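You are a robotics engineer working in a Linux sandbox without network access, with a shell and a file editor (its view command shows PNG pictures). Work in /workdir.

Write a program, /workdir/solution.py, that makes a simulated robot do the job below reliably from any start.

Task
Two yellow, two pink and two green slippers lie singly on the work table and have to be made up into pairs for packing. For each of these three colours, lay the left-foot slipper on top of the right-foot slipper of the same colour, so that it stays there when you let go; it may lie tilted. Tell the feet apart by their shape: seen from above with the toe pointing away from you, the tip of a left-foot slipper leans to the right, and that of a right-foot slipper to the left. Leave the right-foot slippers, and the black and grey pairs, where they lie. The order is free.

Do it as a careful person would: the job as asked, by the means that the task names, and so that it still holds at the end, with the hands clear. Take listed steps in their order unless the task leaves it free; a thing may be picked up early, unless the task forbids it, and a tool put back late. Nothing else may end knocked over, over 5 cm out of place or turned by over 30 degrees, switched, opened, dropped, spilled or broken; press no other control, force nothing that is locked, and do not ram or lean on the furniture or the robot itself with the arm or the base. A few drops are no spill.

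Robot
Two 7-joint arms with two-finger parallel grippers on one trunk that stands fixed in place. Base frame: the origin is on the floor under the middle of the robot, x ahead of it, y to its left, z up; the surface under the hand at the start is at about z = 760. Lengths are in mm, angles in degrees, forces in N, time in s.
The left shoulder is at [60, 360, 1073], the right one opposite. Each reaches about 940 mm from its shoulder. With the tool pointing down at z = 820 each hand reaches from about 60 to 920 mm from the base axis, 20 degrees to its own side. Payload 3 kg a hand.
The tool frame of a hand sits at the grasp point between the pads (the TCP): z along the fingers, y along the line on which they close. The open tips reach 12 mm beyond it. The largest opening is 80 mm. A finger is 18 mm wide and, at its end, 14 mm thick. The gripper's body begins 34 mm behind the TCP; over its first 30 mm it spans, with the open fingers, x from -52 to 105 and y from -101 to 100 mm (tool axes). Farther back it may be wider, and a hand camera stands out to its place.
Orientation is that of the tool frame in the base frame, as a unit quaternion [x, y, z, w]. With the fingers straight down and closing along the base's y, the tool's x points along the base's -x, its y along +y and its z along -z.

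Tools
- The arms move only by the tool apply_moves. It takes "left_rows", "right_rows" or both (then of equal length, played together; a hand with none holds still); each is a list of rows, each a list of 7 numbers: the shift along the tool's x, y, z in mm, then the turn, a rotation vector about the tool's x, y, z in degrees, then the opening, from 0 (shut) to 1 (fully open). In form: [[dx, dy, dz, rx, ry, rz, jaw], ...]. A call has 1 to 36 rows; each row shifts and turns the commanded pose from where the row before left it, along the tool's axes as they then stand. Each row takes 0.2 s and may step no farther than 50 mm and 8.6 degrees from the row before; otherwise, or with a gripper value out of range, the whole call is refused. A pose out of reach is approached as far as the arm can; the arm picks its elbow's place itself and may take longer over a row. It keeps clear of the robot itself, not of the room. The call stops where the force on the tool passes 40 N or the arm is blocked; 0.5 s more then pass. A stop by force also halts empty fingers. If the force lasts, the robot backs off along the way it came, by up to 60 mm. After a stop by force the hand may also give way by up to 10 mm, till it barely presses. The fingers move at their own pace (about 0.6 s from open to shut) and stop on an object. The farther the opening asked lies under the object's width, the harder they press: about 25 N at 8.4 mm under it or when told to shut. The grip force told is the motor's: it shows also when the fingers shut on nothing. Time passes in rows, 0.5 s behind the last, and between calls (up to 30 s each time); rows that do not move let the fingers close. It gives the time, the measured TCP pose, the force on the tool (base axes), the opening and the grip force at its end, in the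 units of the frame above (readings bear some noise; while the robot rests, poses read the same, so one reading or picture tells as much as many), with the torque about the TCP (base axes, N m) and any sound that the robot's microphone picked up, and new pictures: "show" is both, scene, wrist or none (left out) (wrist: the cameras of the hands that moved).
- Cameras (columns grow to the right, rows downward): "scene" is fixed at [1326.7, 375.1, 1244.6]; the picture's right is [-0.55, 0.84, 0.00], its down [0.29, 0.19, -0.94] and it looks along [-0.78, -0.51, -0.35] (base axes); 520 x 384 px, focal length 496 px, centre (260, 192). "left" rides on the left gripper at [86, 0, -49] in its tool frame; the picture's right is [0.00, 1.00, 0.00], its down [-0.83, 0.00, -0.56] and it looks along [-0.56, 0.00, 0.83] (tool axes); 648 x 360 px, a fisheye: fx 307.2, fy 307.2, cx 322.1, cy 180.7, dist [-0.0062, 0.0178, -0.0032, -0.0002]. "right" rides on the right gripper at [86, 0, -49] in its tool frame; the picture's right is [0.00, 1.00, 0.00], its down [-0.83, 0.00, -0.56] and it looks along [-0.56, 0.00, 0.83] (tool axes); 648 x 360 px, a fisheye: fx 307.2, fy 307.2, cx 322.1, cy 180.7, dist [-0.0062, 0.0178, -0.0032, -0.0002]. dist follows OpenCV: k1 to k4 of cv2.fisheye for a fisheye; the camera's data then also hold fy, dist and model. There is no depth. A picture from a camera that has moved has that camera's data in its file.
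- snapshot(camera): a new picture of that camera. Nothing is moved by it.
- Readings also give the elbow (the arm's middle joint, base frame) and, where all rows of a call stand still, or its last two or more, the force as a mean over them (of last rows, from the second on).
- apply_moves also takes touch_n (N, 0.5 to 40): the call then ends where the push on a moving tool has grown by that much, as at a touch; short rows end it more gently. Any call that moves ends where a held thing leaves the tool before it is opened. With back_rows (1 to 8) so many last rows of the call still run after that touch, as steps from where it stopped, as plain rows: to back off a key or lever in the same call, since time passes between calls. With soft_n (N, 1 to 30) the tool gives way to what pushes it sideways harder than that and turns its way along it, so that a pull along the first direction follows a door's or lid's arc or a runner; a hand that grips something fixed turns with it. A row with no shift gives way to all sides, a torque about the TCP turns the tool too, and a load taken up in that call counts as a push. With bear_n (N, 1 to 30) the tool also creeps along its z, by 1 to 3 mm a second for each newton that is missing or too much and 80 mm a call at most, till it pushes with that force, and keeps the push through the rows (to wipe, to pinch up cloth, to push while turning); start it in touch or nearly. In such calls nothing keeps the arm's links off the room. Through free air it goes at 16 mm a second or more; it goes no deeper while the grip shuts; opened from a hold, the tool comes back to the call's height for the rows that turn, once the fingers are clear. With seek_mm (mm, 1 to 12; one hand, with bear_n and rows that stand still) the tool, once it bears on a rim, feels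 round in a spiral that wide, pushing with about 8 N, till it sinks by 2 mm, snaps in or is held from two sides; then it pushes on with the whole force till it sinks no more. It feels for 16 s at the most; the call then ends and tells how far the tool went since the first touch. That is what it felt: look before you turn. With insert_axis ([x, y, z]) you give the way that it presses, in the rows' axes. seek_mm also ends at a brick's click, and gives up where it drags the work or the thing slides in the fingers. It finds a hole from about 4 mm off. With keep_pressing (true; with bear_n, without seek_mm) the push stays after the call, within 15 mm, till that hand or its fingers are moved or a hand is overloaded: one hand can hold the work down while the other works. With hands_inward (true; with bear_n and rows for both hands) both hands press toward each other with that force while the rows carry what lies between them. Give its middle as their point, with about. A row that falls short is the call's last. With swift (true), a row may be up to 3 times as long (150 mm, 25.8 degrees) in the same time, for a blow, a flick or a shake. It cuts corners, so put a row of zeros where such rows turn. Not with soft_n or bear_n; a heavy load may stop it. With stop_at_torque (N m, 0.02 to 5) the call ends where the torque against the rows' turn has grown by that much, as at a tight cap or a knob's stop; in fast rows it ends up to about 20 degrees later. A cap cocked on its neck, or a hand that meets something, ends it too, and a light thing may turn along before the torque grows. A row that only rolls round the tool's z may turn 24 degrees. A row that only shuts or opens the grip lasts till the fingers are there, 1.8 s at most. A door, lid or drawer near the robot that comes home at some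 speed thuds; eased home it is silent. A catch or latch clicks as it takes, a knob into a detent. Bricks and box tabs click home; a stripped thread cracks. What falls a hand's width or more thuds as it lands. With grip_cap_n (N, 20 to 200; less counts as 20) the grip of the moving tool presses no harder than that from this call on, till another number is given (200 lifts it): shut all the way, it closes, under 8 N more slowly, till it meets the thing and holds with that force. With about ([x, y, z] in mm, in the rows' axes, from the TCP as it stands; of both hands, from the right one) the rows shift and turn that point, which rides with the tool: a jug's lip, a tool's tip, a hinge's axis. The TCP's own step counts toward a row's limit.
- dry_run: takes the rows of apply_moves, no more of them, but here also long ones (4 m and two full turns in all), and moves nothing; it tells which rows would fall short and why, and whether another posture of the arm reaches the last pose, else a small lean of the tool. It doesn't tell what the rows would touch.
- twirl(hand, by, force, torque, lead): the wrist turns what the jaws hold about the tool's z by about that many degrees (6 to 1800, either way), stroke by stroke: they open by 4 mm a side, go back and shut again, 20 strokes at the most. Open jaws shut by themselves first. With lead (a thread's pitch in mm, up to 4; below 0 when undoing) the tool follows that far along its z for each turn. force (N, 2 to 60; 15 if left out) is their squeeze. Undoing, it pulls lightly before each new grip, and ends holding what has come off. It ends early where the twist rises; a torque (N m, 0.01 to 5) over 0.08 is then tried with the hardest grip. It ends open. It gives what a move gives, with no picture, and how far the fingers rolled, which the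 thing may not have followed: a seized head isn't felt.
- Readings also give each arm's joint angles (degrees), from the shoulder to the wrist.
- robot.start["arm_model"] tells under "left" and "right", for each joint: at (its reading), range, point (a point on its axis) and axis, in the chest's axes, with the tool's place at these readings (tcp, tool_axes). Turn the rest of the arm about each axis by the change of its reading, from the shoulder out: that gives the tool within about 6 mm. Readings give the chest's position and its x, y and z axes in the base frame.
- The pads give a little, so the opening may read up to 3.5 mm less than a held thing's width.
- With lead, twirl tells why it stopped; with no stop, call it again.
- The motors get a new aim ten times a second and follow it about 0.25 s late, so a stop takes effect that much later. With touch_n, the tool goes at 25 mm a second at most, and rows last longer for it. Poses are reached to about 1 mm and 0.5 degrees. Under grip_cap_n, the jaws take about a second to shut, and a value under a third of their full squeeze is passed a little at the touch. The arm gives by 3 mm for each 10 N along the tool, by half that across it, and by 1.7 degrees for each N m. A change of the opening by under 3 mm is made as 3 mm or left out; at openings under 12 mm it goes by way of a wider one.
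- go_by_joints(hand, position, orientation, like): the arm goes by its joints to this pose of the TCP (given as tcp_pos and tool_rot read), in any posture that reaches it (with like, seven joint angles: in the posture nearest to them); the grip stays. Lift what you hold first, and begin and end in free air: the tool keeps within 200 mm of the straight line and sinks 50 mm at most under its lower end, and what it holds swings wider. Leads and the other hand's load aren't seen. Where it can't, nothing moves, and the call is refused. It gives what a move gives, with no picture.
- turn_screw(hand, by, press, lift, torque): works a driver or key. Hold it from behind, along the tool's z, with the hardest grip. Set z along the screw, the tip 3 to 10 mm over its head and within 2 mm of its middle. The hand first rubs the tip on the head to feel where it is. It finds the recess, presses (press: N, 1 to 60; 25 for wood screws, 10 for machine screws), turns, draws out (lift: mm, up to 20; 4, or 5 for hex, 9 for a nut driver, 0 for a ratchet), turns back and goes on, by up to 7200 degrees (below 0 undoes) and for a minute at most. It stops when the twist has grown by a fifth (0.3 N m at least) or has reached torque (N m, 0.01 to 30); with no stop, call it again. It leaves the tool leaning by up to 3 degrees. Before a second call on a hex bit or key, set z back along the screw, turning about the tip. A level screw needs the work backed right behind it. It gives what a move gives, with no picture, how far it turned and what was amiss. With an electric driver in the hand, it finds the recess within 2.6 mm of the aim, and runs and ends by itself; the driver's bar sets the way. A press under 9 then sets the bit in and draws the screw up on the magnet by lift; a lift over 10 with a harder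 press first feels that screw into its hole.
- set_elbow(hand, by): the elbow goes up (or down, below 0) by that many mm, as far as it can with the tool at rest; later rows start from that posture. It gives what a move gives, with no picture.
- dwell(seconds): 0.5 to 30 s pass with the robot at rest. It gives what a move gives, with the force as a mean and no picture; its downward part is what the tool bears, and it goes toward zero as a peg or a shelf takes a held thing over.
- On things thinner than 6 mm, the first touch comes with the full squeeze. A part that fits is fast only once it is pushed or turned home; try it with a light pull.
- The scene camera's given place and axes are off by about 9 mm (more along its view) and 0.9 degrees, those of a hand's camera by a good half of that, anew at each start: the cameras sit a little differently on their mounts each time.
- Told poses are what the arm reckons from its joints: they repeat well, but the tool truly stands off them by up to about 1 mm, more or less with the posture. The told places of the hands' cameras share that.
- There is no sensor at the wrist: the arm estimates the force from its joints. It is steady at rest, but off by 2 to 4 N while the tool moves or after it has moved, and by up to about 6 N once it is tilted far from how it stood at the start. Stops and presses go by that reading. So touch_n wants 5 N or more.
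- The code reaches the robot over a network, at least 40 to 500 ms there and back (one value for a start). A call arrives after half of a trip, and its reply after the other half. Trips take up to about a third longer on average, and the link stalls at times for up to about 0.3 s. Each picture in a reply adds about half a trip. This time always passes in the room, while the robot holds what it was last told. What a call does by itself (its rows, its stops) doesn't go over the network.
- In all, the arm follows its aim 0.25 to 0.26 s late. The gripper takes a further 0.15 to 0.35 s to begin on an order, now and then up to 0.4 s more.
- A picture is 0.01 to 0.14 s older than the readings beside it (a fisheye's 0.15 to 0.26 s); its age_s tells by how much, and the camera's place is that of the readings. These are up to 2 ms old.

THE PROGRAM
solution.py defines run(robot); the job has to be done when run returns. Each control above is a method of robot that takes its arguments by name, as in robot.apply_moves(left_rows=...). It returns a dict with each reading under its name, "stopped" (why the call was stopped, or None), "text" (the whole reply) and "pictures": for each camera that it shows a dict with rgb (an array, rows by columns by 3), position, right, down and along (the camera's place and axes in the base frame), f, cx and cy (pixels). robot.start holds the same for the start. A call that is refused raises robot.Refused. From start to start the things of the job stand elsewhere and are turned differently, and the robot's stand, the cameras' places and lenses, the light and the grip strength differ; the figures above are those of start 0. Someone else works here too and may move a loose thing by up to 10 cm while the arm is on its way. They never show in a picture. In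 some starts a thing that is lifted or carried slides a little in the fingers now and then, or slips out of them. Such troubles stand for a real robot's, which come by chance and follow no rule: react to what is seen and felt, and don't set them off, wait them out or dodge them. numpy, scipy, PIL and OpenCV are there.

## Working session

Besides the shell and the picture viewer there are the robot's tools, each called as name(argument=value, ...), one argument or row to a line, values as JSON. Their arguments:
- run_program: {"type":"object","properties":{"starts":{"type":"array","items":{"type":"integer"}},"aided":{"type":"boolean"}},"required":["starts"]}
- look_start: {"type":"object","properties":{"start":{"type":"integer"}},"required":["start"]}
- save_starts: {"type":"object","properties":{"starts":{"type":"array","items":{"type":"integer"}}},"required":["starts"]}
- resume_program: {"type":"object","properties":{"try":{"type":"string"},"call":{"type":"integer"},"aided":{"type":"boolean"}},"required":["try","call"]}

Start 0 reads:
t: 0.0
left_tcp_pos: [505.0, 225.1, 1112.4]
left_tool_rot: [0.0, 1.0, 0.0, 0.0]
left_wrist_force: [0.0, 0.0, 0.0]
left_torque: [0.0, 0.0, 0.0]
left_opening: 80.0
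left_finger_force: 0.0
left_joint angles: [8.3, -16.1, 7.9, 129.8, 2.4, 66.1, 14.9]
left_elbow: [48.9, 350.0, 1399.0]
right_tcp_pos: [524.5, -292.0, 1105.9]
right_tool_rot: [0.0, 1.0, 0.0, 0.0]
right_wrist_force: [0.0, 0.0, 0.0]
right_torque: [0.0, 0.0, 0.0]
right_opening: 80.0
right_finger_force: 0.0
right_joint angles: [4.2, -14.9, 3.8, 129.8, 1.1, 65.2, 7.4]
right_elbow: [57.9, -355.0, 1399.9]
chest position: [0.2, 0.1, 1073.1]
chest axes: [[1.0, 0.0, 0.0], [0.0, 1.0, 0.0], [0.0, 0.0, 1.0]]
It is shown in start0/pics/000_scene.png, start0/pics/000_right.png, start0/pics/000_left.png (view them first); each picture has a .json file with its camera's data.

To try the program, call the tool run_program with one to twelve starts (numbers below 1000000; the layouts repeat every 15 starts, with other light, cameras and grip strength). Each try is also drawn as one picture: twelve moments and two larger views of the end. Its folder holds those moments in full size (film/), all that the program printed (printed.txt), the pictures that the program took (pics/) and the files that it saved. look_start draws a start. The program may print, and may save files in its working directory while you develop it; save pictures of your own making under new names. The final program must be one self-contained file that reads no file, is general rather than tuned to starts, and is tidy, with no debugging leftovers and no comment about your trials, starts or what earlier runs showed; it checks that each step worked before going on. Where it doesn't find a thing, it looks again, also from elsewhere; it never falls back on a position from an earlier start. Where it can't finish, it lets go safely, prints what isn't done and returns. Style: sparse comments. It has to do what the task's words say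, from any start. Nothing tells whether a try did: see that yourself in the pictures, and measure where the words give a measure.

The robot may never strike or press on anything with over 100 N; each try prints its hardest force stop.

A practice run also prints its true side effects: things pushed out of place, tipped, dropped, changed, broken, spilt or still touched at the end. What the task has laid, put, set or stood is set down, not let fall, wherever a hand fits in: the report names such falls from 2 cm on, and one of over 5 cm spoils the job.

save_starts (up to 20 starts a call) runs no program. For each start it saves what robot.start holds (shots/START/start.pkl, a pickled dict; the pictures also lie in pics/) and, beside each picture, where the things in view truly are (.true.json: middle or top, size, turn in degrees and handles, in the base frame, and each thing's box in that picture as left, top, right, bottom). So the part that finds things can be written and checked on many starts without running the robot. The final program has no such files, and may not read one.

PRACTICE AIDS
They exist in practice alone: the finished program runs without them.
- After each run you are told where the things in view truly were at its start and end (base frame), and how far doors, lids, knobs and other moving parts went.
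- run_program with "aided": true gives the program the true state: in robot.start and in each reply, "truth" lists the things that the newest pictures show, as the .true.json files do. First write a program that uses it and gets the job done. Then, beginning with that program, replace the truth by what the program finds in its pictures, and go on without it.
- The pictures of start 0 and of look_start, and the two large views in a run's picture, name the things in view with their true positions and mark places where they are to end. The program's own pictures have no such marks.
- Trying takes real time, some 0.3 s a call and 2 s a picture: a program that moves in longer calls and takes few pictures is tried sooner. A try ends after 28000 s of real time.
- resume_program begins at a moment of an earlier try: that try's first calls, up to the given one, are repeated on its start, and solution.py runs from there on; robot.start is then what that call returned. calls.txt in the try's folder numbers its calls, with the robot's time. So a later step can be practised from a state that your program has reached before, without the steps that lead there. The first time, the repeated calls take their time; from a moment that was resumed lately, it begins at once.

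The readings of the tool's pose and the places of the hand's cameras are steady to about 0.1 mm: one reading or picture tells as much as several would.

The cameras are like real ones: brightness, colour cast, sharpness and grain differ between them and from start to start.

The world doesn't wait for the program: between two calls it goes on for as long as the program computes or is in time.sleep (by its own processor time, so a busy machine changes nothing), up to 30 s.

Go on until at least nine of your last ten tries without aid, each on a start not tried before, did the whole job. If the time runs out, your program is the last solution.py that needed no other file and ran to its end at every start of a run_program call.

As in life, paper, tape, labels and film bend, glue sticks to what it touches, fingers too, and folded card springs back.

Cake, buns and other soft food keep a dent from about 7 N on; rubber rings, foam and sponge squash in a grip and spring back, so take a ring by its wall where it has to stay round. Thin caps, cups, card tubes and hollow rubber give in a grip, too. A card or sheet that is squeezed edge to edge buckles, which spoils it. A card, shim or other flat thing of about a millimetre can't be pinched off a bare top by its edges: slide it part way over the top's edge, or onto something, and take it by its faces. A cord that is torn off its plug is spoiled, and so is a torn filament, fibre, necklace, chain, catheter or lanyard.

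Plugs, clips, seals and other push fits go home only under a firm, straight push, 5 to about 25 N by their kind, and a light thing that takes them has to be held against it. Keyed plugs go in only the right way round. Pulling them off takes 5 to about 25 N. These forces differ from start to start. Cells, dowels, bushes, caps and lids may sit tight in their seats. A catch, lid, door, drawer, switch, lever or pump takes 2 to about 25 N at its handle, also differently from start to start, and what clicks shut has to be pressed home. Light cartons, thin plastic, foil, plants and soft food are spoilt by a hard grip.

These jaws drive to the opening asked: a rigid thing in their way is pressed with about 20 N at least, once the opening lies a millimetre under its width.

```bash
cd /workdir; ls -laR . | head -50; cat start0/pics/*.json; nproc; free -g; python3 -c "import cv2, scipy, numpy; print(cv2.__version__, scipy.__version__, numpy.__version__)"; pip list 2>/dev/null
```

```text
.:
total 16
drwxr-xr-x  4 agent agent 4096 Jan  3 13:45 .
drwxr-xr-x 22 root  root  4096 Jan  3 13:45 ..
drwxr-xr-x  2 agent agent 4096 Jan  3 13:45 pics
drwxr-xr-x  3 agent agent 4096 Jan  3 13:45 start0

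./pics:
total 8
drwxr-xr-x 2 agent agent 4096 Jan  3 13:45 .
drwxr-xr-x 4 agent agent 4096 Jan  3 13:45 ..

./start0:
total 12
drwxr-xr-x 3 agent agent 4096 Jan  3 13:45 .
drwxr-xr-x 4 agent agent 4096 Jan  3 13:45 ..
drwxr-xr-x 2 agent agent 4096 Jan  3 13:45 pics

./start0/pics:
total 1052
drwxr-xr-x 2 agent agent   4096 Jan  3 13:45 .
drwxr-xr-x 3 agent agent   4096 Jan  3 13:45 ..
-rw-r--r-- 1 agent agent    273 Jan  1  1970 000_left.json
-rw-r--r-- 1 agent agent 358948 Jan  1  1970 000_left.png
-rw-r--r-- 1 agent agent    274 Jan  1  1970 000_right.json
-rw-r--r-- 1 agent agent 352693 Jan  1  1970 000_right.png
-rw-r--r-- 1 agent agent    197 Jan  1  1970 000_scene.json
-rw-r--r-- 1 agent agent 337400 Jan  1  1970 000_scene.png
{"position": [418.9, 225.0, 1161.4], "right": [0.0017, 1.0, -0.0014], "down": [0.8273, -0.0006, 0.5619], "along": [0.5619, -0.0021, -0.8273], "f": 307.2, "cx": 322.1, "cy": 180.7, "fy": 307.2, "dist": [-0.0062, 0.0178, -0.0032, -0.0002], "model": "fisheye", "age_s": 0.201}{"position": [439.1, -290.9, 1154.6], "right": [0.0014, 1.0, -0.0011], "down": [0.8276, -0.0006, 0.5613], "along": [0.5613, -0.0017, -0.8276], "f": 307.2, "cx": 322.1, "cy": 180.7, "fy": 307.2, "dist": [-0.0062, 0.0178, -0.0032, -0.0002], "model": "fisheye", "age_s": 0.192}{"position": [1326.7, 375.1, 1244.6], "right": [-0.5485, 0.8362, 0.0], "down": [0.2941, 0.1929, -0.9361], "along": [-0.7827, -0.5134, -0.3518], "f": 496.5, "cx": 260.0, "cy": 192.0, "age_s": 0.051}2
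               total        used        free      shared  buff/cache   available
Mem:               3           0           3           0           0           3
Swap:              0           0           0
4.12.0 1.16.1 2.3.5
```

View /workdir/start0/pics/000_scene.png

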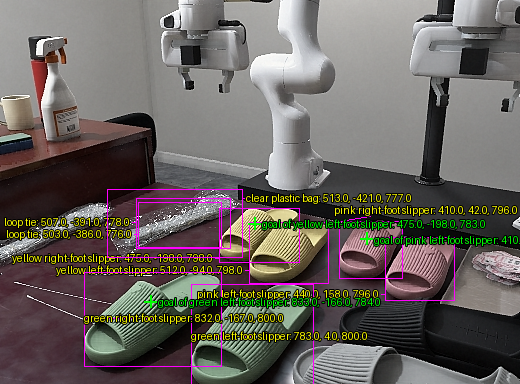

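View /workdir/start0/pics/000_right.png

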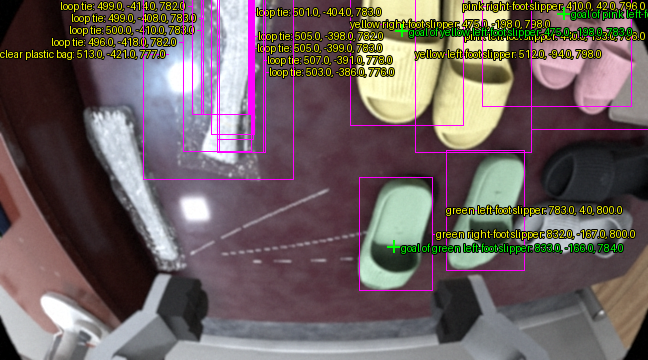

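View /workdir/start0/pics/000_left.png

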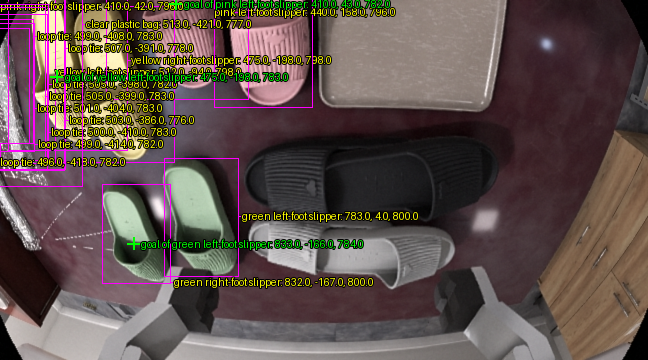

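save_starts(
  starts=[0,1,2,3,4,5,6,7,8,9,10,11,12,13,14],
)

```text
shots/0: start.pkl, pics/000_scene.true.json, pics/000_right.true.json, pics/000_left.true.json
shots/1: start.pkl, pics/000_scene.true.json, pics/000_right.true.json, pics/000_left.true.json
shots/2: start.pkl, pics/000_scene.true.json, pics/000_right.true.json, pics/000_left.true.json
shots/3: start.pkl, pics/000_scene.true.json, pics/000_right.true.json, pics/000_left.true.json
shots/4: start.pkl, pics/000_scene.true.json, pics/000_right.true.json, pics/000_left.true.json
shots/5: start.pkl, pics/000_scene.true.json, pics/000_right.true.json, pics/000_left.true.json
shots/6: start.pkl, pics/000_scene.true.json, pics/000_right.true.json, pics/000_left.true.json
shots/7: start.pkl, pics/000_scene.true.json, pics/000_right.true.json, pics/000_left.true.json
shots/8: start.pkl, pics/000_scene.true.json, pics/000_right.true.json, pics/000_left.true.json
shots/9: start.pkl, pics/000_scene.true.json, pics/000_right.true.json, pics/000_left.true.json
shots/10: start.pkl, pics/000_scene.true.json, pics/000_right.true.json, pics/000_left.true.json
shots/11: start.pkl, pics/000_scene.true.json, pics/000_right.true.json, pics/000_left.true.json
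shots/12: start.pkl, pics/000_scene.true.json, pics/000_right.true.json, pics/000_left.true.json
shots/13: start.pkl, pics/000_scene.true.json, pics/000_right.true.json, pics/000_left.true.json
shots/14: start.pkl, pics/000_scene.true.json, pics/000_right.true.json, pics/000_left.true.json
```

```bash
cd /workdir; ls -R shots/0; cat shots/0/pics/000_scene.true.json; echo; python3 -c "
import pickle
d=pickle.load(open('shots/0/start.pkl','rb'))
for k,v in d.items():
    if k=='pictures':
        for c,p in v.items(): print(c,{a:(b if a!='rgb' else b.shape) for a,b in p.items()})
    else: print(k,':',v)
"
```

```text
shots/0:
pics
start.pkl

shots/0/pics:
000_left.json
000_left.png
000_left.true.json
000_right.json
000_right.png
000_right.true.json
000_scene.json
000_scene.png
000_scene.true.json
{"time_s": 0.0, "things": [{"name": "yellow left-foot slipper", "centre": [512.0, -94.0, 798.0], "size": [101.0, 254.0, 76.0], "yaw": -86.0, "tilt": 0, "foot_top_z": [760.0, 836.0], "box": [249, 222, 328, 283]}, {"name": "yellow right-foot slipper", "centre": [475.0, -198.0, 798.0], "size": [101.0, 254.0, 76.0], "yaw": -90.0, "tilt": 0, "foot_top_z": [760.0, 836.0], "box": [219, 208, 299, 262]}, {"name": "pink left-foot slipper", "centre": [440.0, 158.0, 796.0], "size": [95.0, 240.0, 71.0], "yaw": -89.0, "tilt": 0, "foot_top_z": [760.0, 831.0], "box": [385, 237, 454, 300]}, {"name": "pink right-foot slipper", "centre": [410.0, 42.0, 796.0], "size": [95.0, 240.0, 71.0], "yaw": -86.0, "tilt": 0, "foot_top_z": [760.0, 831.0], "box": [339, 221, 402, 278]}, {"name": "green left-foot slipper", "centre": [783.0, 4.0, 800.0], "size": [106.0, 267.0, 79.0], "yaw": -89.0, "tilt": 0, "foot_top_z": [760.0, 839.0], "box": [191, 284, 313, 384]}, {"name": "green right-foot slipper", "centre":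 [832.0, -167.0, 800.0], "size": [106.0, 267.0, 79.0], "yaw": -94.0, "tilt": 0, "foot_top_z": [760.0, 841.0], "box": [84, 272, 221, 366]}, {"name": "loop tie", "centre": [505.0, -398.0, 782.0], "corners": [[657.0, -424.0, 779.0], [352.0, -381.0, 782.0], [352.0, -381.0, 782.0], [657.0, -424.0, 779.0]], "top_z": 784.0}, {"name": "loop tie", "centre": [505.0, -399.0, 783.0], "corners": [[657.0, -425.0, 780.0], [352.0, -382.0, 783.0], [352.0, -382.0, 783.0], [657.0, -425.0, 780.0]], "top_z": 784.0}, {"name": "loop tie", "centre": [501.0, -404.0, 783.0], "corners": [[653.0, -425.0, 781.0], [347.0, -387.0, 781.0], [347.0, -387.0, 781.0], [653.0, -425.0, 781.0]], "top_z": 785.0}, {"name": "loop tie", "centre": [507.0, -391.0, 778.0], "corners": [[659.0, -408.0, 761.0], [352.0, -380.0, 783.0], [352.0, -380.0, 783.0], [659.0, -408.0, 761.0]], "top_z": 784.0, "box": [136, 198, 230, 248]}, {"name": "loop tie", "centre": [503.0, -386.0, 776.0], "corners": [[656.0, -407.0, 761.0], [349.0, -382.0, 780.0], [349.0, -382.0, 780.0], [656.0, -407.0, 761.0]], "top_z": 783.0, "box": [138, 202, 221, 247]}, {"name": "loop tie", "centre": [499.0, -408.0, 783.0], "corners": [[652.0, -426.0, 781.0], [346.0, -395.0, 782.0], [346.0, -395.0, 782.0], [652.0, -426.0, 781.0]], "top_z": 784.0}, {"name": "loop tie", "centre": [500.0, -410.0, 783.0], "corners": [[653.0, -427.0, 781.0], [346.0, -397.0, 783.0], [346.0, -397.0, 783.0], [653.0, -427.0, 781.0]], "top_z": 784.0}, {"name": "loop tie", "centre": [499.0, -414.0, 782.0], "corners": [[653.0, -428.0, 781.0], [345.0, -406.0, 783.0], [345.0, -406.0, 783.0], [653.0, -428.0, 781.0]], "top_z": 784.0}, {"name": "loop tie", "centre": [496.0, -418.0, 782.0], "corners": [[650.0, -428.0, 782.0], [342.0, -412.0, 782.0], [342.0, -412.0, 782.0], [650.0, -428.0, 782.0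]], "top_z": 784.0}, {"name": "clear plastic bag", "centre": [513.0, -421.0, 777.0], "corners": [[711.0, -391.0, 761.0], [353.0, -334.0, 770.0], [337.0, -444.0, 772.0], [659.0, -505.0, 799.0]], "top_z": 806.0, "box": [107, 189, 242, 257]}]}
stopped : None
text : t: 0.0
left_tcp_pos: [505.0, 225.1, 1112.4]
left_tool_rot: [0.0, 1.0, 0.0, 0.0]
left_wrist_force: [0.0, 0.0, 0.0]
left_torque: [0.0, 0.0, 0.0]
left_opening: 80.0
left_finger_force: 0.0
left_joint angles: [8.3, -16.1, 7.9, 129.8, 2.4, 66.1, 14.9]
left_elbow: [48.9, 350.0, 1399.0]
right_tcp_pos: [524.5, -292.0, 1105.9]
right_tool_rot: [0.0, 1.0, 0.0, 0.0]
right_wrist_force: [0.0, 0.0, 0.0]
right_torque: [0.0, 0.0, 0.0]
right_opening: 80.0
right_finger_force: 0.0
right_joint angles: [4.2, -14.9, 3.8, 129.8, 1.1, 65.2, 7.4]
right_elbow: [57.9, -355.0, 1399.9]
chest position: [0.2, 0.1, 1073.1]
chest axes: [[1.0, 0.0, 0.0], [0.0, 1.0, 0.0], [0.0, 0.0, 1.0]]
t : 0.0
left_tcp_pos : [505.0, 225.1, 1112.4]
left_tool_rot : [0.0, 1.0, 0.0, 0.0]
left_wrist_force : [0.0, 0.0, 0.0]
left_torque : [0.0, 0.0, 0.0]
left_opening : 80.0
left_finger_force : 0.0
left_joint angles : [8.3, -16.1, 7.9, 129.8, 2.4, 66.1, 14.9]
left_elbow : [48.9, 350.0, 1399.0]
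right_tcp_pos : [524.5, -292.0, 1105.9]
right_tool_rot : [0.0, 1.0, 0.0, 0.0]
right_wrist_force : [0.0, 0.0, 0.0]
right_torque : [0.0, 0.0, 0.0]
right_opening : 80.0
right_finger_force : 0.0
right_joint angles : [4.2, -14.9, 3.8, 129.8, 1.1, 65.2, 7.4]
right_elbow : [57.9, -355.0, 1399.9]
chest position : [0.2, 0.1, 1073.1]
chest axes : [[1.0, 0.0, 0.0], [0.0, 1.0, 0.0], [0.0, 0.0, 1.0]]
scene {'position': array([1326.7,  375.1, 1244.6]), 'right': array([-0.5485,  0.8362,  0.    ]), 'down': array([ 0.2941,  0.1929, -0.9361]), 'along': array([-0.7827, -0.5134, -0.3518]), 'f': 496.5, 'cx': 260.0, 'cy': 192.0, 'age_s': 0.051, 'rgb': (384, 520, 3)}
right {'position': array([ 439.1, -290.9, 1154.6]), 'right': array([ 0.0014,  1.    , -0.0011]), 'down': array([ 8.276e-01, -6.000e-04,  5.613e-01]), 'along': array([ 0.5613, -0.0017, -0.8276]), 'f': 307.2, 'cx': 322.1, 'cy': 180.7, 'fy': 307.2, 'dist': array([-0.0062,  0.0178, -0.0032, -0.0002]), 'model': 'fisheye', 'age_s': 0.192, 'rgb': (360, 648, 3)}
left {'position': array([ 418.9,  225. , 1161.4]), 'right': array([ 0.0017,  1.    , -0.0014]), 'down': array([ 8.273e-01, -6.000e-04,  5.619e-01]), 'along': array([ 0.5619, -0.0021, -0.8273]), 'f': 307.2, 'cx': 322.1, 'cy': 180.7, 'fy': 307.2, 'dist': array([-0.0062,  0.0178, -0.0032, -0.0002]), 'model': 'fisheye', 'age_s': 0.201, 'rgb': (360, 648, 3)}
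arm_model : {'left': {'at': [8.27, -16.11, 7.9, 129.82, 2.4, 66.14, 14.89], 'range': [[-164.0, 164.0], [-99.0, 99.0], [-164.0, 164.0], [6.0, 174.0], [-164.0, 164.0], [-33.0, 179.0], [-209.0, 119.0]], 'point': [[60.0, 360.0, 0.0], [60.0, 360.0, 0.0], [-26.8, 372.6, 303.6], [49.3, 350.1, 326.3], [420.0, 247.9, 246.5], [420.0, 247.9, 246.5], [505.1, 225.2, 139.5]], 'axis': [[0.0, 0.0, -1.0], [0.1438, 0.9896, 0.0], [0.2746, -0.0399, -0.9607], [0.2732, 0.9612, 0.0382], [-0.884, 0.2352, 0.4041], [0.257, 0.9664, -0.0002], [-0.0003, 0.0003, 1.0]], 'slides': [False, False, False, False, False, False, False], 'tcp': [505.1, 225.2, 39.5], 'tool_axes': [[-1.0, 0.0001, -0.0003], [0.0001, 1.0, -0.0003], [0.0003, -0.0003, -1.0]]}, 'right': {'at': [4.2, -14.93, 3.82, 129.75, 1.07, 65.17, 7.44], 'range': [[-164.0, 164.0], [-99.0, 99.0], [-164.0, 164.0], [6.0, 174.0], [-164.0, 164.0], [-33.0, 179.0], [-209.0, 119.0]], 'point': [[60.0, -360.0, 0.0], [60.0, -360.0, 0.0], [-21.2, -366.0, 305.3], [57.7, -354.7, 326.5], [437.4, -303.5, 240.0], [437.4, -303.5, 240.0], [524.6, -292.2, 133.0]], 'axis': [[0.0, 0.0, 1.0], [-0.0733, 0.9973, 0.0], [-0.2569, -0.0189, 0.9662], [-0.1373, 0.9904, -0.0172], [0.8998, 0.1174, -0.4203], [-0.1295, 0.9916, -0.0002], [-0.0003, -0.0003, -1.0]], 'slides': [False, False, False, False, False, False, False], 'tcp': [524.6, -292.2, 33.0], 'tool_axes': [[-1.0, -0.0001, 0.0003], [-0.0001, 1.0, -0.0003], [-0.0003, -0.0003, -1.0]]}}
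```

```bash
cd /workdir; mkdir -p tmp; python3 -c "
import pickle,numpy as np,cv2
for cam in ['scene','left','right']:
  ims=[]
  for s in range(15):
    d=pickle.load(open(f'shots/{s}/start.pkl','rb'))
    im=d['pictures'][cam]['rgb'][:,:,::-1].copy()
    cv2.putText(im,str(s),(5,25),0,0.9,(0,255,255),2)
    ims.append(im)
  for k in range(0,15,6):
    sub=ims[k:k+6]
    while len(sub)<6: sub.append(np.zeros_like(ims[0]))
    g=np.vstack([np.hstack(sub[:3]),np.hstack(sub[3:])]) if cam=='scene' else np.vstack([np.hstack(sub[:2]),np.hstack(sub[2:4]),np.hstack(sub[4:])])
    cv2.imwrite(f'tmp/{cam}_{k}.png',g)
"
```

```text
(no output)
```

View /workdir/tmp/scene_0.png

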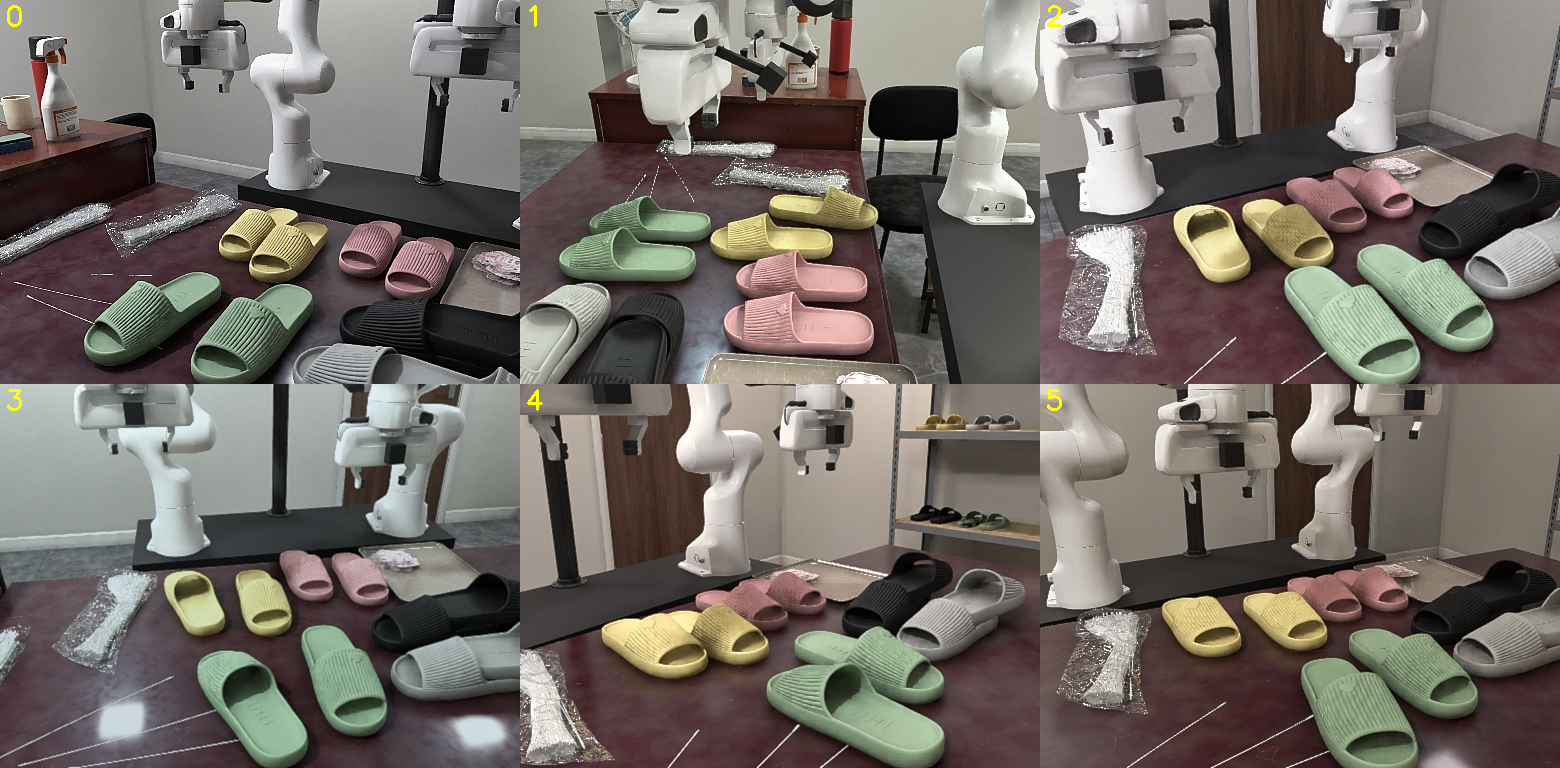

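View /workdir/tmp/scene_6.png

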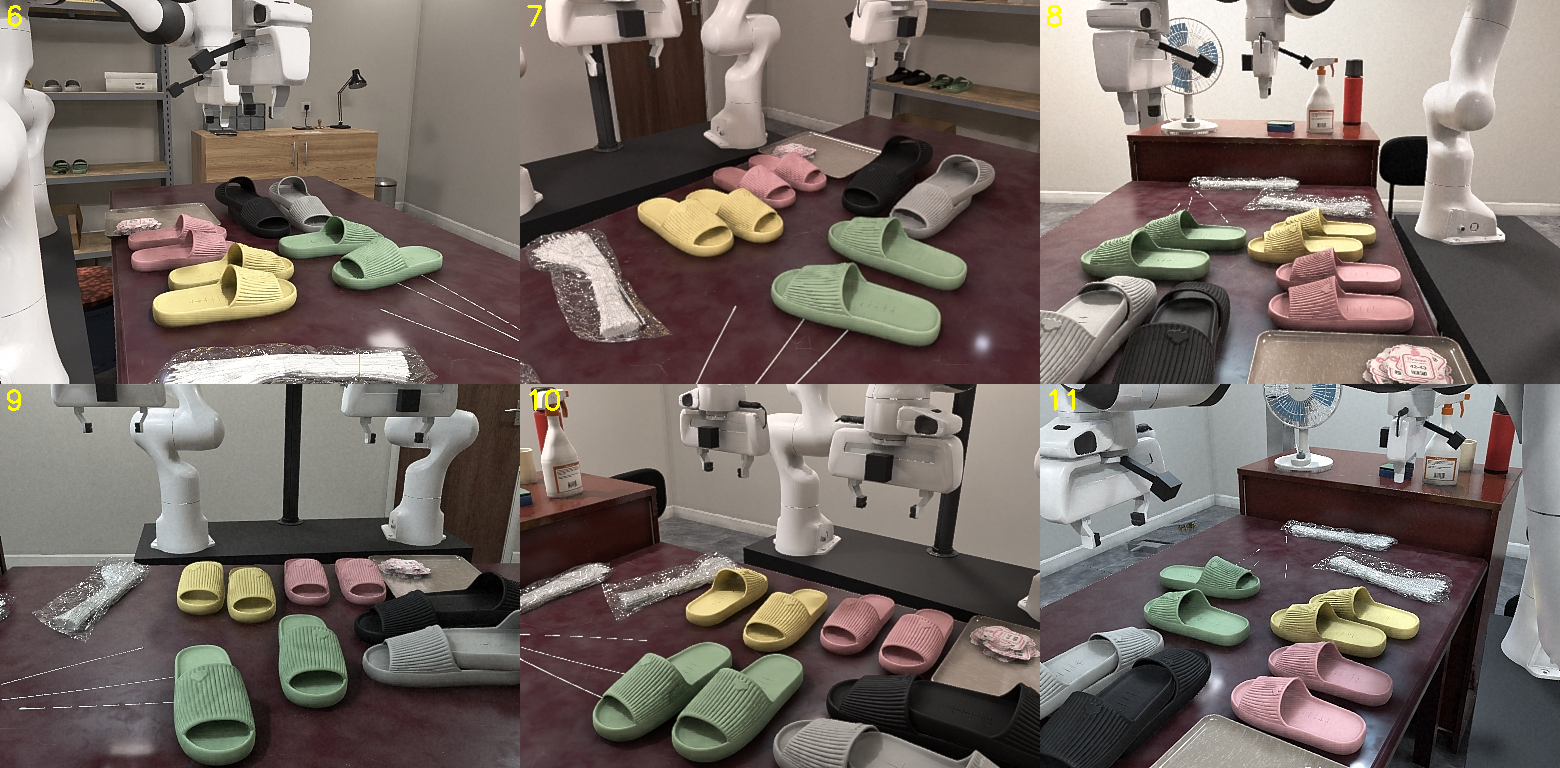

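View /workdir/tmp/left_0.png

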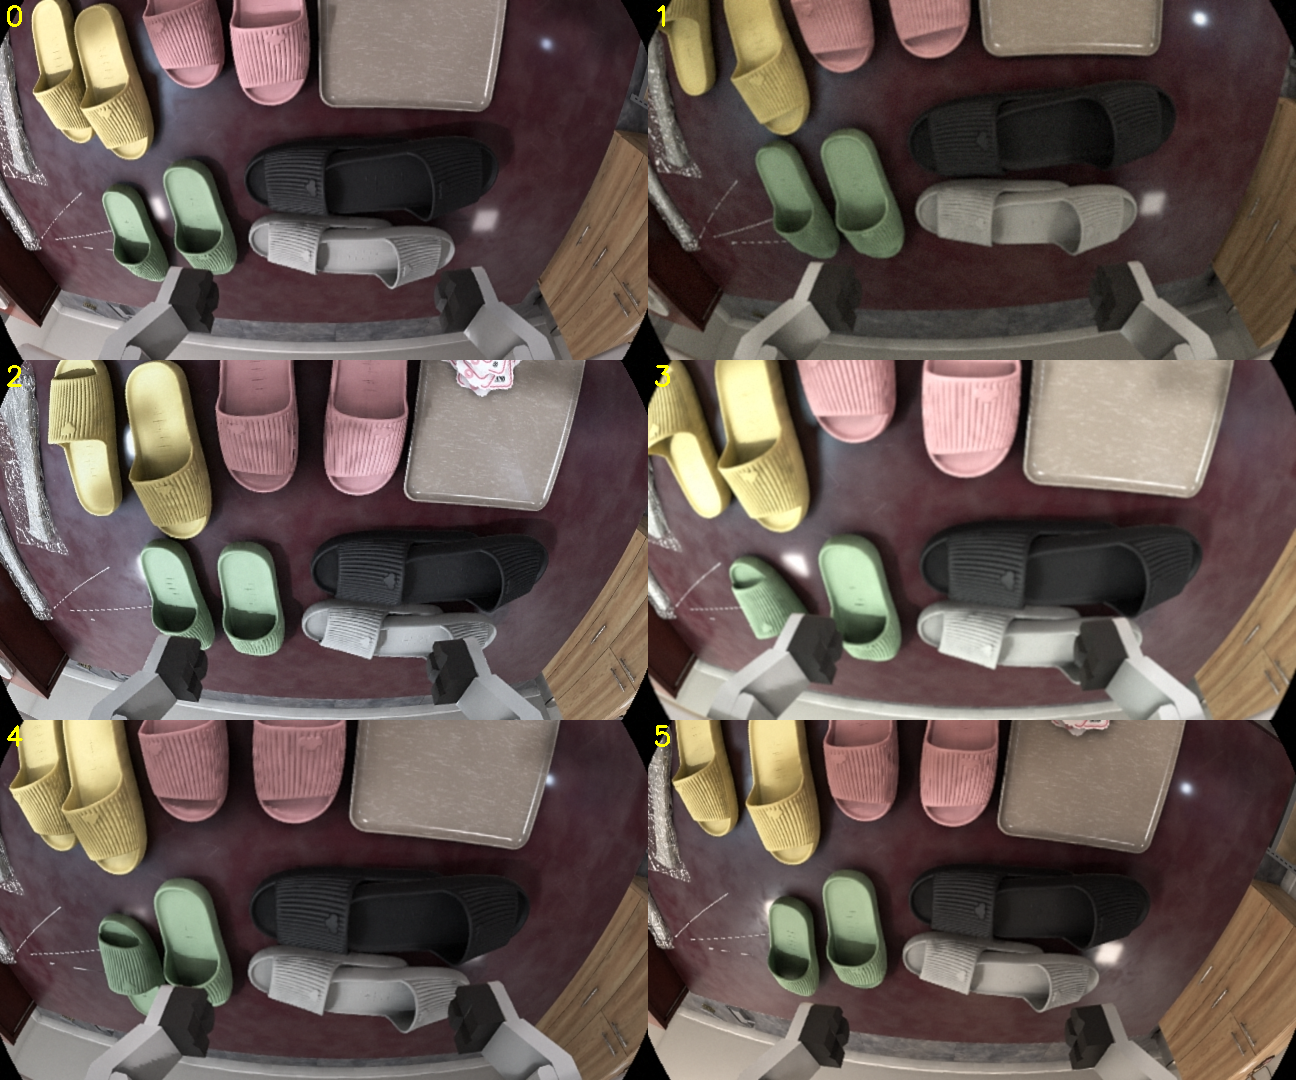

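```bash
cd /workdir; python3 -c "
import json,pickle
for s in range(15):
    T={}
    for c in ['scene','left','right']:
        for t in json.load(open(f'shots/{s}/pics/000_{c}.true.json'))['things']:
            T[t['name']]=t
    d=pickle.load(open(f'shots/{s}/start.pkl','rb'))
    print(s,d['left_tcp_pos'],d['right_tcp_pos'],d['chest position'],d['pictures']['scene']['position'],[n for n in T if 'slipper' not in n])
    for n,t in sorted(T.items()):
        if 'slipper' in n: print('    ',n[:12],t['centre'],t['size'],t['yaw'],t['tilt'],t['foot_top_z'])
"
```

```text
0 [505.0, 225.1, 1112.4] [524.5, -292.0, 1105.9] [0.2, 0.1, 1073.1] [1326.7  375.1 1244.6] ['loop tie', 'clear plastic bag']
     green left-f [783.0, 4.0, 800.0] [106.0, 267.0, 79.0] -89.0 0 [760.0, 839.0]
     green right- [832.0, -167.0, 800.0] [106.0, 267.0, 79.0] -94.0 0 [760.0, 841.0]
     pink left-fo [440.0, 158.0, 796.0] [95.0, 240.0, 71.0] -89.0 0 [760.0, 831.0]
     pink right-f [410.0, 42.0, 796.0] [95.0, 240.0, 71.0] -86.0 0 [760.0, 831.0]
     yellow left- [512.0, -94.0, 798.0] [101.0, 254.0, 76.0] -86.0 0 [760.0, 836.0]
     yellow right [475.0, -198.0, 798.0] [101.0, 254.0, 76.0] -90.0 0 [760.0, 836.0]
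1 [536.3, 253.4, 1118.5] [549.8, -220.8, 1053.7] [0.1, 0.1, 1073.0] [ 338.7  774.9 1304.7] ['loop tie', 'clear plastic bag']
     green left-f [768.0, 71.0, 800.0] [106.0, 267.0, 79.0] -85.0 0 [760.0, 839.0]
     green right- [781.0, -70.0, 800.0] [106.0, 267.0, 79.0] -85.0 0 [760.0, 840.0]
     pink left-fo [414.0, 198.0, 796.0] [95.0, 240.0, 71.0] -85.0 0 [760.0, 831.0]
     pink right-f [426.0, 72.0, 796.0] [95.0, 240.0, 71.0] -85.0 0 [760.0, 831.0]
     yellow left- [506.0, -48.0, 798.0] [101.0, 254.0, 76.0] -82.0 0 [760.0, 836.0]
     yellow right [415.0, -206.0, 798.0] [101.0, 254.0, 76.0] 86.0 0 [760.0, 836.0]
2 [406.2, 58.7, 1086.7] [547.1, -411.6, 1059.5] [-0.2, 0.0, 1073.0] [1183.1 -576.1 1264.8] ['loop tie', 'clear plastic bag']
     green left-f [704.0, -59.0, 800.0] [106.0, 267.0, 79.0] -92.0 0 [760.0, 839.0]
     green right- [700.0, -200.0, 800.0] [106.0, 267.0, 79.0] -92.0 0 [760.0, 840.0]
     pink left-fo [369.0, 111.0, 796.0] [95.0, 240.0, 71.0] -92.0 0 [760.0, 831.0]
     pink right-f [365.0, -15.0, 796.0] [95.0, 240.0, 71.0] -92.0 0 [760.0, 831.0]
     yellow left- [429.0, -144.0, 798.0] [101.0, 254.0, 76.0] -89.0 0 [760.0, 836.0]
     yellow right [385.0, -278.0, 798.0] [101.0, 254.0, 76.0] 85.0 0 [760.0, 836.0]
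3 [481.4, 62.7, 1036.7] [463.6, -411.7, 1122.0] [0.0, -0.2, 1072.9] [1350.4 -357.8 1292.8] ['hang tag']
     black left-f [634.0, 250.0, 832.0] [111.0, 279.0, 83.0] 5.0 0 [790.0, 875.0]
     black right- [643.0, 138.0, 801.0] [111.0, 279.0, 83.0] -175.0 0 [760.0, 843.0]
     green left-f [747.0, -102.0, 800.0] [106.0, 267.0, 79.0] -91.0 0 [760.0, 839.0]
     green right- [783.0, -270.0, 800.0] [106.0, 267.0, 79.0] 108.0 0 [760.0, 841.0]
     pink left-fo [411.0, 67.0, 796.0] [95.0, 240.0, 71.0] -91.0 0 [760.0, 831.0]
     pink right-f [368.0, -60.0, 796.0] [95.0, 240.0, 71.0] -89.0 0 [760.0, 831.0]
     yellow left- [472.0, -188.0, 798.0] [101.0, 254.0, 76.0] -88.0 0 [760.0, 836.0]
     yellow right [445.0, -337.0, 798.0] [101.0, 254.0, 76.0] 101.0 0 [760.0, 836.0]
4 [481.7, 223.2, 1060.4] [567.6, -321.5, 1123.4] [0.0, 0.1, 1072.9] [1128.5 -676.1 1146.5] ['hang tag']
     black left-f [634.0, 372.0, 832.0] [111.0, 279.0, 83.0] 2.0 0 [790.0, 875.0]
     black right- [638.0, 260.0, 801.0] [111.0, 279.0, 83.0] -178.0 0 [760.0, 843.0]
     green left-f [730.0, 15.0, 800.0] [106.0, 267.0, 79.0] -94.0 0 [760.0, 839.0]
     green right- [791.0, -126.0, 800.0] [106.0, 267.0, 79.0] 84.0 0 [760.0, 841.0]
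     pink left-fo [403.0, 199.0, 796.0] [95.0, 240.0, 71.0] -94.0 0 [760.0, 831.0]
     pink right-f [394.0, 73.0, 796.0] [95.0, 240.0, 71.0] -94.0 0 [760.0, 831.0]
     yellow left- [452.0, -58.0, 798.0] [101.0, 254.0, 76.0] -91.0 0 [760.0, 836.0]
     yellow right [406.0, -159.0, 798.0] [101.0, 254.0, 76.0] -95.0 0 [760.0, 836.0]
5 [507.7, 182.9, 1124.2] [525.4, -210.8, 1041.9] [-0.1, -0.2, 1073.0] [1275.6 -547.5 1165. ] ['loop tie', 'tie bundle']
     green left-f [767.0, -12.0, 800.0] [106.0, 267.0, 79.0] -96.0 0 [760.0, 839.0]
     green right- [813.0, -164.0, 800.0] [106.0, 267.0, 79.0] -107.0 0 [760.0, 841.0]
     pink left-fo [445.0, 181.0, 796.0] [95.0, 240.0, 71.0] -96.0 0 [760.0, 831.0]
     pink right-f [433.0, 56.0, 796.0] [95.0, 240.0, 71.0] -96.0 0 [760.0, 831.0]
     yellow left- [487.0, -77.0, 798.0] [101.0, 254.0, 76.0] -93.0 0 [760.0, 836.0]
     yellow right [423.0, -230.0, 798.0] [101.0, 254.0, 76.0] -91.0 0 [760.0, 836.0]
6 [484.8, 7.7, 1062.7] [431.8, -341.7, 1105.1] [-0.1, 0.3, 1073.0] [ 143.  -926.3 1141.9] ['loop tie']
     black right- [638.0, 112.0, 801.0] [111.0, 279.0, 83.0] 180.0 0 [760.0, 843.0]
     green left-f [722.0, -136.0, 800.0] [106.0, 267.0, 79.0] -96.0 0 [760.0, 839.0]
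     green right- [747.0, -300.0, 800.0] [106.0, 267.0, 79.0] 91.0 0 [760.0, 841.0]
     pink left-fo [401.0, 60.0, 796.0] [95.0, 240.0, 71.0] -96.0 0 [760.0, 831.0]
     pink right-f [387.0, -65.0, 796.0] [95.0, 240.0, 71.0] -96.0 0 [760.0, 831.0]
     yellow left- [441.0, -198.0, 798.0] [101.0, 254.0, 76.0] -93.0 0 [760.0, 836.0]
     yellow right [391.0, -297.0, 798.0] [101.0, 254.0, 76.0] -97.0 0 [760.0, 836.0]
7 [621.5, 295.3, 1088.5] [484.7, -205.4, 1114.8] [-0.1, -0.0, 1072.9] [1216.9 -533.2 1257.1] ['loop tie']
     black left-f [587.0, 450.0, 832.0] [111.0, 279.0, 83.0] 12.0 0 [790.0, 875.0]
     black right- [610.0, 340.0, 801.0] [111.0, 279.0, 83.0] -168.0 0 [760.0, 843.0]
     green left-f [800.0, 126.0, 800.0] [106.0, 267.0, 79.0] 101.0 0 [760.0, 839.0]
     green right- [848.0, -46.0, 801.0] [106.0, 267.0, 79.0] 114.0 0 [761.0, 840.0]
     grey left-fo [748.0, 445.0, 829.0] [106.0, 267.0, 79.0] 3.0 0 [789.0, 870.0]
     grey right-f [753.0, 338.0, 800.0] [106.0, 267.0, 79.0] -177.0 0 [760.0, 839.0]
     pink left-fo [390.0, 239.0, 796.0] [95.0, 240.0, 71.0] -84.0 0 [760.0, 831.0]
     pink right-f [403.0, 114.0, 796.0] [95.0, 240.0, 71.0] -84.0 0 [760.0, 831.0]
     yellow left- [483.0, -5.0, 798.0] [101.0, 254.0, 76.0] -81.0 0 [760.0, 836.0]
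     yellow right [456.0, -113.0, 798.0] [101.0, 254.0, 76.0] -85.0 0 [760.0, 836.0]
8 [668.1, 103.1, 1099.5] [522.7, -289.4, 1105.7] [0.1, 0.1, 1073.0] [ 426.4  771.7 1174.5] ['loop tie']
     black left-f [594.0, 286.0, 832.0] [111.0, 279.0, 83.0] 4.0 0 [790.0, 875.0]
     black right- [602.0, 173.0, 801.0] [111.0, 279.0, 83.0] -176.0 0 [760.0, 843.0]
     green left-f [754.0, -70.0, 800.0] [106.0, 267.0, 79.0] -96.0 0 [760.0, 839.0]
     green right- [698.0, -209.0, 800.0] [106.0, 267.0, 79.0] -92.0 0 [760.0, 840.0]
     grey left-fo [753.0, 257.0, 829.0] [106.0, 267.0, 79.0] -5.0 0 [789.0, 870.0]
     grey right-f [743.0, 150.0, 800.0] [106.0, 267.0, 79.0] 175.0 0 [760.0, 839.0]
     pink left-fo [369.0, 104.0, 796.0] [95.0, 240.0, 71.0] -92.0 0 [760.0, 831.0]
     pink right-f [364.0, -22.0, 796.0] [95.0, 240.0, 71.0] -92.0 0 [760.0, 831.0]
     yellow left- [427.0, -151.0, 798.0] [101.0, 254.0, 76.0] -89.0 0 [760.0, 836.0]
     yellow right [384.0, -253.0, 798.0] [101.0, 254.0, 76.0] -93.0 0 [760.0, 836.0]
9 [600.2, 46.2, 1113.5] [502.1, -465.3, 1125.2] [0.1, 0.1, 1073.1] [1510.3 -316.7 1217.6] ['loop tie']
     black right- [691.0, 107.0, 801.0] [111.0, 279.0, 83.0] -179.0 0 [760.0, 843.0]
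     green left-f [781.0, -139.0, 800.0] [106.0, 267.0, 79.0] -95.0 0 [760.0, 839.0]
     green right- [884.0, -309.0, 800.0] [106.0, 267.0, 79.0] -85.0 0 [760.0, 841.0]
     pink left-fo [456.0, 48.0, 796.0] [95.0, 240.0, 71.0] -95.0 0 [760.0, 831.0]
     pink right-f [445.0, -77.0, 796.0] [95.0, 240.0, 71.0] -95.0 0 [760.0, 831.0]
     yellow left- [502.0, -209.0, 798.0] [101.0, 254.0, 76.0] -92.0 0 [760.0, 836.0]
     yellow right [455.0, -309.0, 798.0] [101.0, 254.0, 76.0] -96.0 0 [760.0, 836.0]
10 [540.5, 134.9, 1064.0] [515.7, -222.7, 1070.3] [-0.0, -0.0, 1073.1] [1230.6  446.  1268.1] ['loop tie']
     black right- [633.0, 256.0, 801.0] [111.0, 279.0, 83.0] -171.0 0 [760.0, 843.0]
     green left-f [757.0, 25.0, 800.0] [106.0, 267.0, 79.0] -87.0 0 [760.0, 839.0]
     green right- [801.0, -102.0, 800.0] [106.0, 267.0, 79.0] -89.0 0 [760.0, 841.0]
     pink left-fo [408.0, 165.0, 796.0] [95.0, 240.0, 71.0] -87.0 0 [760.0, 831.0]
     pink right-f [415.0, 39.0, 796.0] [95.0, 240.0, 71.0] -87.0 0 [760.0, 831.0]
     yellow left- [490.0, -83.0, 798.0] [101.0, 254.0, 76.0] -84.0 0 [760.0, 836.0]
     yellow right [488.0, -250.0, 798.0] [101.0, 254.0, 76.0] 98.0 0 [760.0, 836.0]
11 [659.1, 130.4, 1093.1] [371.2, -381.2, 1086.4] [0.1, -0.0, 1073.0] [ 162.6  621.5 1321.7] ['loop tie']
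     black left-f [668.0, 210.0, 832.0] [111.0, 279.0, 83.0] 0.0 0 [790.0, 875.0]
     black right- [668.0, 98.0, 801.0] [111.0, 279.0, 83.0] -180.0 0 [760.0, 843.0]
     green left-f [754.0, -149.0, 800.0] [106.0, 267.0, 79.0] -96.0 0 [760.0, 839.0]
     green right- [827.0, -324.0, 800.0] [106.0, 267.0, 79.0] 95.0 0 [761.0, 840.0]
     grey left-fo [824.0, 172.0, 829.0] [106.0, 267.0, 79.0] -9.0 0 [789.0, 870.0]
     pink left-fo [432.0, 44.0, 796.0] [95.0, 240.0, 71.0] -96.0 0 [760.0, 831.0]
     pink right-f [419.0, -82.0, 796.0] [95.0, 240.0, 71.0] -96.0 0 [760.0, 831.0]
     yellow left- [474.0, -215.0, 798.0] [101.0, 254.0, 76.0] -93.0 0 [760.0, 836.0]
     yellow right [424.0, -314.0, 798.0] [101.0, 254.0, 76.0] -97.0 0 [760.0, 836.0]
12 [574.5, 274.2, 1062.8] [639.5, -194.9, 1128.4] [0.2, 0.2, 1072.9] [  51.9  651.9 1268.5] ['beige tray', 'hang tag', 'loop tie']
     black left-f [610.0, 420.0, 832.0] [111.0, 279.0, 83.0] 12.0 0 [790.0, 875.0]
     black right- [633.0, 310.0, 801.0] [111.0, 279.0, 83.0] -168.0 0 [760.0, 843.0]
     green left-f [768.0, 86.0, 800.0] [106.0, 267.0, 79.0] -84.0 0 [760.0, 839.0]
     green right- [784.0, -54.0, 800.0] [106.0, 267.0, 79.0] -84.0 0 [760.0, 840.0]
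     grey left-fo [770.0, 415.0, 829.0] [106.0, 267.0, 79.0] 3.0 0 [789.0, 870.0]
     grey right-f [776.0, 308.0, 800.0] [106.0, 267.0, 79.0] -177.0 0 [760.0, 839.0]
     pink left-fo [413.0, 208.0, 796.0] [95.0, 240.0, 71.0] -84.0 0 [760.0, 831.0]
     pink right-f [427.0, 83.0, 796.0] [95.0, 240.0, 71.0] -84.0 0 [760.0, 831.0]
     yellow left- [508.0, -36.0, 798.0] [101.0, 254.0, 76.0] -81.0 0 [760.0, 836.0]
     yellow right [499.0, -192.0, 798.0] [101.0, 254.0, 76.0] -78.0 0 [760.0, 836.0]
13 [614.1, 248.6, 1040.7] [599.6, -243.6, 1031.1] [0.2, 0.1, 1073.1] [1368.6  143.5 1315.4] ['loop tie']
     black left-f [726.0, 363.0, 832.0] [111.0, 279.0, 83.0] 0.0 0 [790.0, 875.0]
     black right- [726.0, 250.0, 801.0] [111.0, 279.0, 83.0] -180.0 0 [760.0, 843.0]
     green left-f [811.0, 3.0, 800.0] [106.0, 267.0, 79.0] -96.0 0 [760.0, 839.0]
     green right- [796.0, -138.0, 800.0] [106.0, 267.0, 79.0] -96.0 0 [760.0, 840.0]
     pink left-fo [489.0, 197.0, 796.0] [95.0, 240.0, 71.0] -96.0 0 [760.0, 831.0]
     pink right-f [476.0, 72.0, 796.0] [95.0, 240.0, 71.0] -96.0 0 [760.0, 831.0]
     yellow left- [530.0, -61.0, 798.0] [101.0, 254.0, 76.0] -93.0 0 [760.0, 836.0]
     yellow right [416.0, -189.0, 798.0] [101.0, 254.0, 76.0] -100.0 0 [760.0, 836.0]
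14 [541.9, 200.2, 1053.3] [614.5, -282.9, 1072.1] [0.2, -0.1, 1073.1] [ 189.5 -751.6 1319.4] ['loop tie']
     black left-f [630.0, 333.0, 832.0] [111.0, 279.0, 83.0] 12.0 0 [790.0, 875.0]
     black right- [653.0, 223.0, 801.0] [111.0, 279.0, 83.0] -168.0 0 [760.0, 843.0]
     green left-f [786.0, -2.0, 800.0] [106.0, 267.0, 79.0] -84.0 0 [760.0, 839.0]
     green right- [881.0, -119.0, 800.0] [106.0, 267.0, 79.0] 93.0 0 [760.0, 841.0]
     pink left-fo [432.0, 122.0, 796.0] [95.0, 240.0, 71.0] -84.0 0 [760.0, 831.0]
     pink right-f [445.0, -3.0, 796.0] [95.0, 240.0, 71.0] -84.0 0 [760.0, 831.0]
     yellow left- [524.0, -122.0, 798.0] [101.0, 254.0, 76.0] -81.0 0 [760.0, 836.0]
     yellow right [496.0, -230.0, 798.0] [101.0, 254.0, 76.0] -85.0 0 [760.0, 836.0]
```

```bash
cd /workdir; mkdir -p dev; cat > dev/motion.py <<'EOF'
import numpy as np, pickle
from scipy.spatial.transform import Rotation as Rot, Slerp

def toolR(yaw, pitch=0.0, roll=0.0):
    """yaw: heading of the camera's view (0: +x). pitch>0: fingers lean toward the heading."""
    base = np.array([[-1.,0,0],[0,1,0],[0,0,-1]])
    return Rot.from_euler('z',yaw,degrees=True).as_matrix() @ Rot.from_euler('x',roll,degrees=True).as_matrix() @ Rot.from_euler('y',-pitch,degrees=True).as_matrix() @ base

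class Bot:
    def __init__(s, robot):
        s.r=robot; s.last=robot.start; s.jaw={'left':1.0,'right':1.0}; s.shots=[]
    def pose(s,h):
        return np.array(s.last[h+'_tcp_pos'],float), Rot.from_quat(s.last[h+'_tool_rot']).as_matrix()
    def rows(s,h,p1,R1,step=45,turn=8,jaw=None):
        p0,R0=s.pose(h)
        rv=Rot.from_matrix(R0.T@R1).as_rotvec(degrees=True)
        n=max(1,int(np.ceil(max(np.linalg.norm(p1-p0)/step,np.linalg.norm(rv)/turn))))
        out=[]
        for i in range(n):
            Ri=R0@Rot.from_rotvec(rv*i/n,degrees=True).as_matrix()
            out.append([*(Ri.T@(p1-p0)/n),*(rv/n),s.jaw[h] if jaw is None else jaw])
        return [[float(v) for v in r] for r in out]
    def move(s,h,p,R,step=45,turn=8,jaw=None,**kw):
        if jaw is not None: s.jaw[h]=jaw
        rows=s.rows(h,np.array(p,float),R,step,turn)
        for k in range(0,len(rows),36):
            s.last=s.r.apply_moves(**{h+'_rows':rows[k:k+36]},**kw)
            if s.last['stopped']:
                print('stopped',s.last['stopped']); break
        return s.last
    def snap(s,c,tag=''):
        r=s.r.snapshot(camera=c)
        pic=r['pictures'][c]
        s.shots.append(dict(pic=pic,tag=tag,cam=c,truth=r.get('truth'),state={k:v for k,v in s.last.items() if k not in('pictures','truth','arm_model')}))
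        return pic
    def save(s,name='shots.pkl'):
        pickle.dump(s.shots,open(name,'wb'))

def cam_pose(target,dist,yaw,elev):
    """TCP pose that puts the hand camera at dist from target, looking down by elev along heading yaw."""
    R=toolR(yaw,55.8-elev)
    along=R@np.array([-0.562,0,0.827])
    c=np.array(target,float)-along*dist
    return c-R@np.array([86,0,-49.]),R
EOF
cat dev/motion.py > solution.py; cat >> solution.py <<'EOF'

def run(robot):
    b=Bot(robot)
    r=robot.snapshot(camera='right'); print(r.keys()); print(r['text'])
    T=np.array([512,-94,795.])
    b.move('left',[450,400,1150],toolR(0))
    print(b.last['text'])
    for yaw,elev,d in [(0,90,280),(0,70,280),(0,50,260),(30,50,260),(60,50,260),(90,90,250),(90,60,250),(90,45,250),(120,50,260),(45,90,300),(-30,55,260),(-60,55,260),(-90,60,250),(-90,90,250)]:
        p,R=cam_pose(T,d,yaw,elev)
        p[2]=max(p[2],900)
        rows=b.rows('right',p,R)
        print(yaw,elev,p, robot.dry_run(right_rows=rows[:36])['text'])
        b.move('right',p,R)
        print(b.pose('right')[0],b.last['right_joint angles'])
        b.snap('right',(yaw,elev))
    b.save()
EOF
```

```text
(no output)
```

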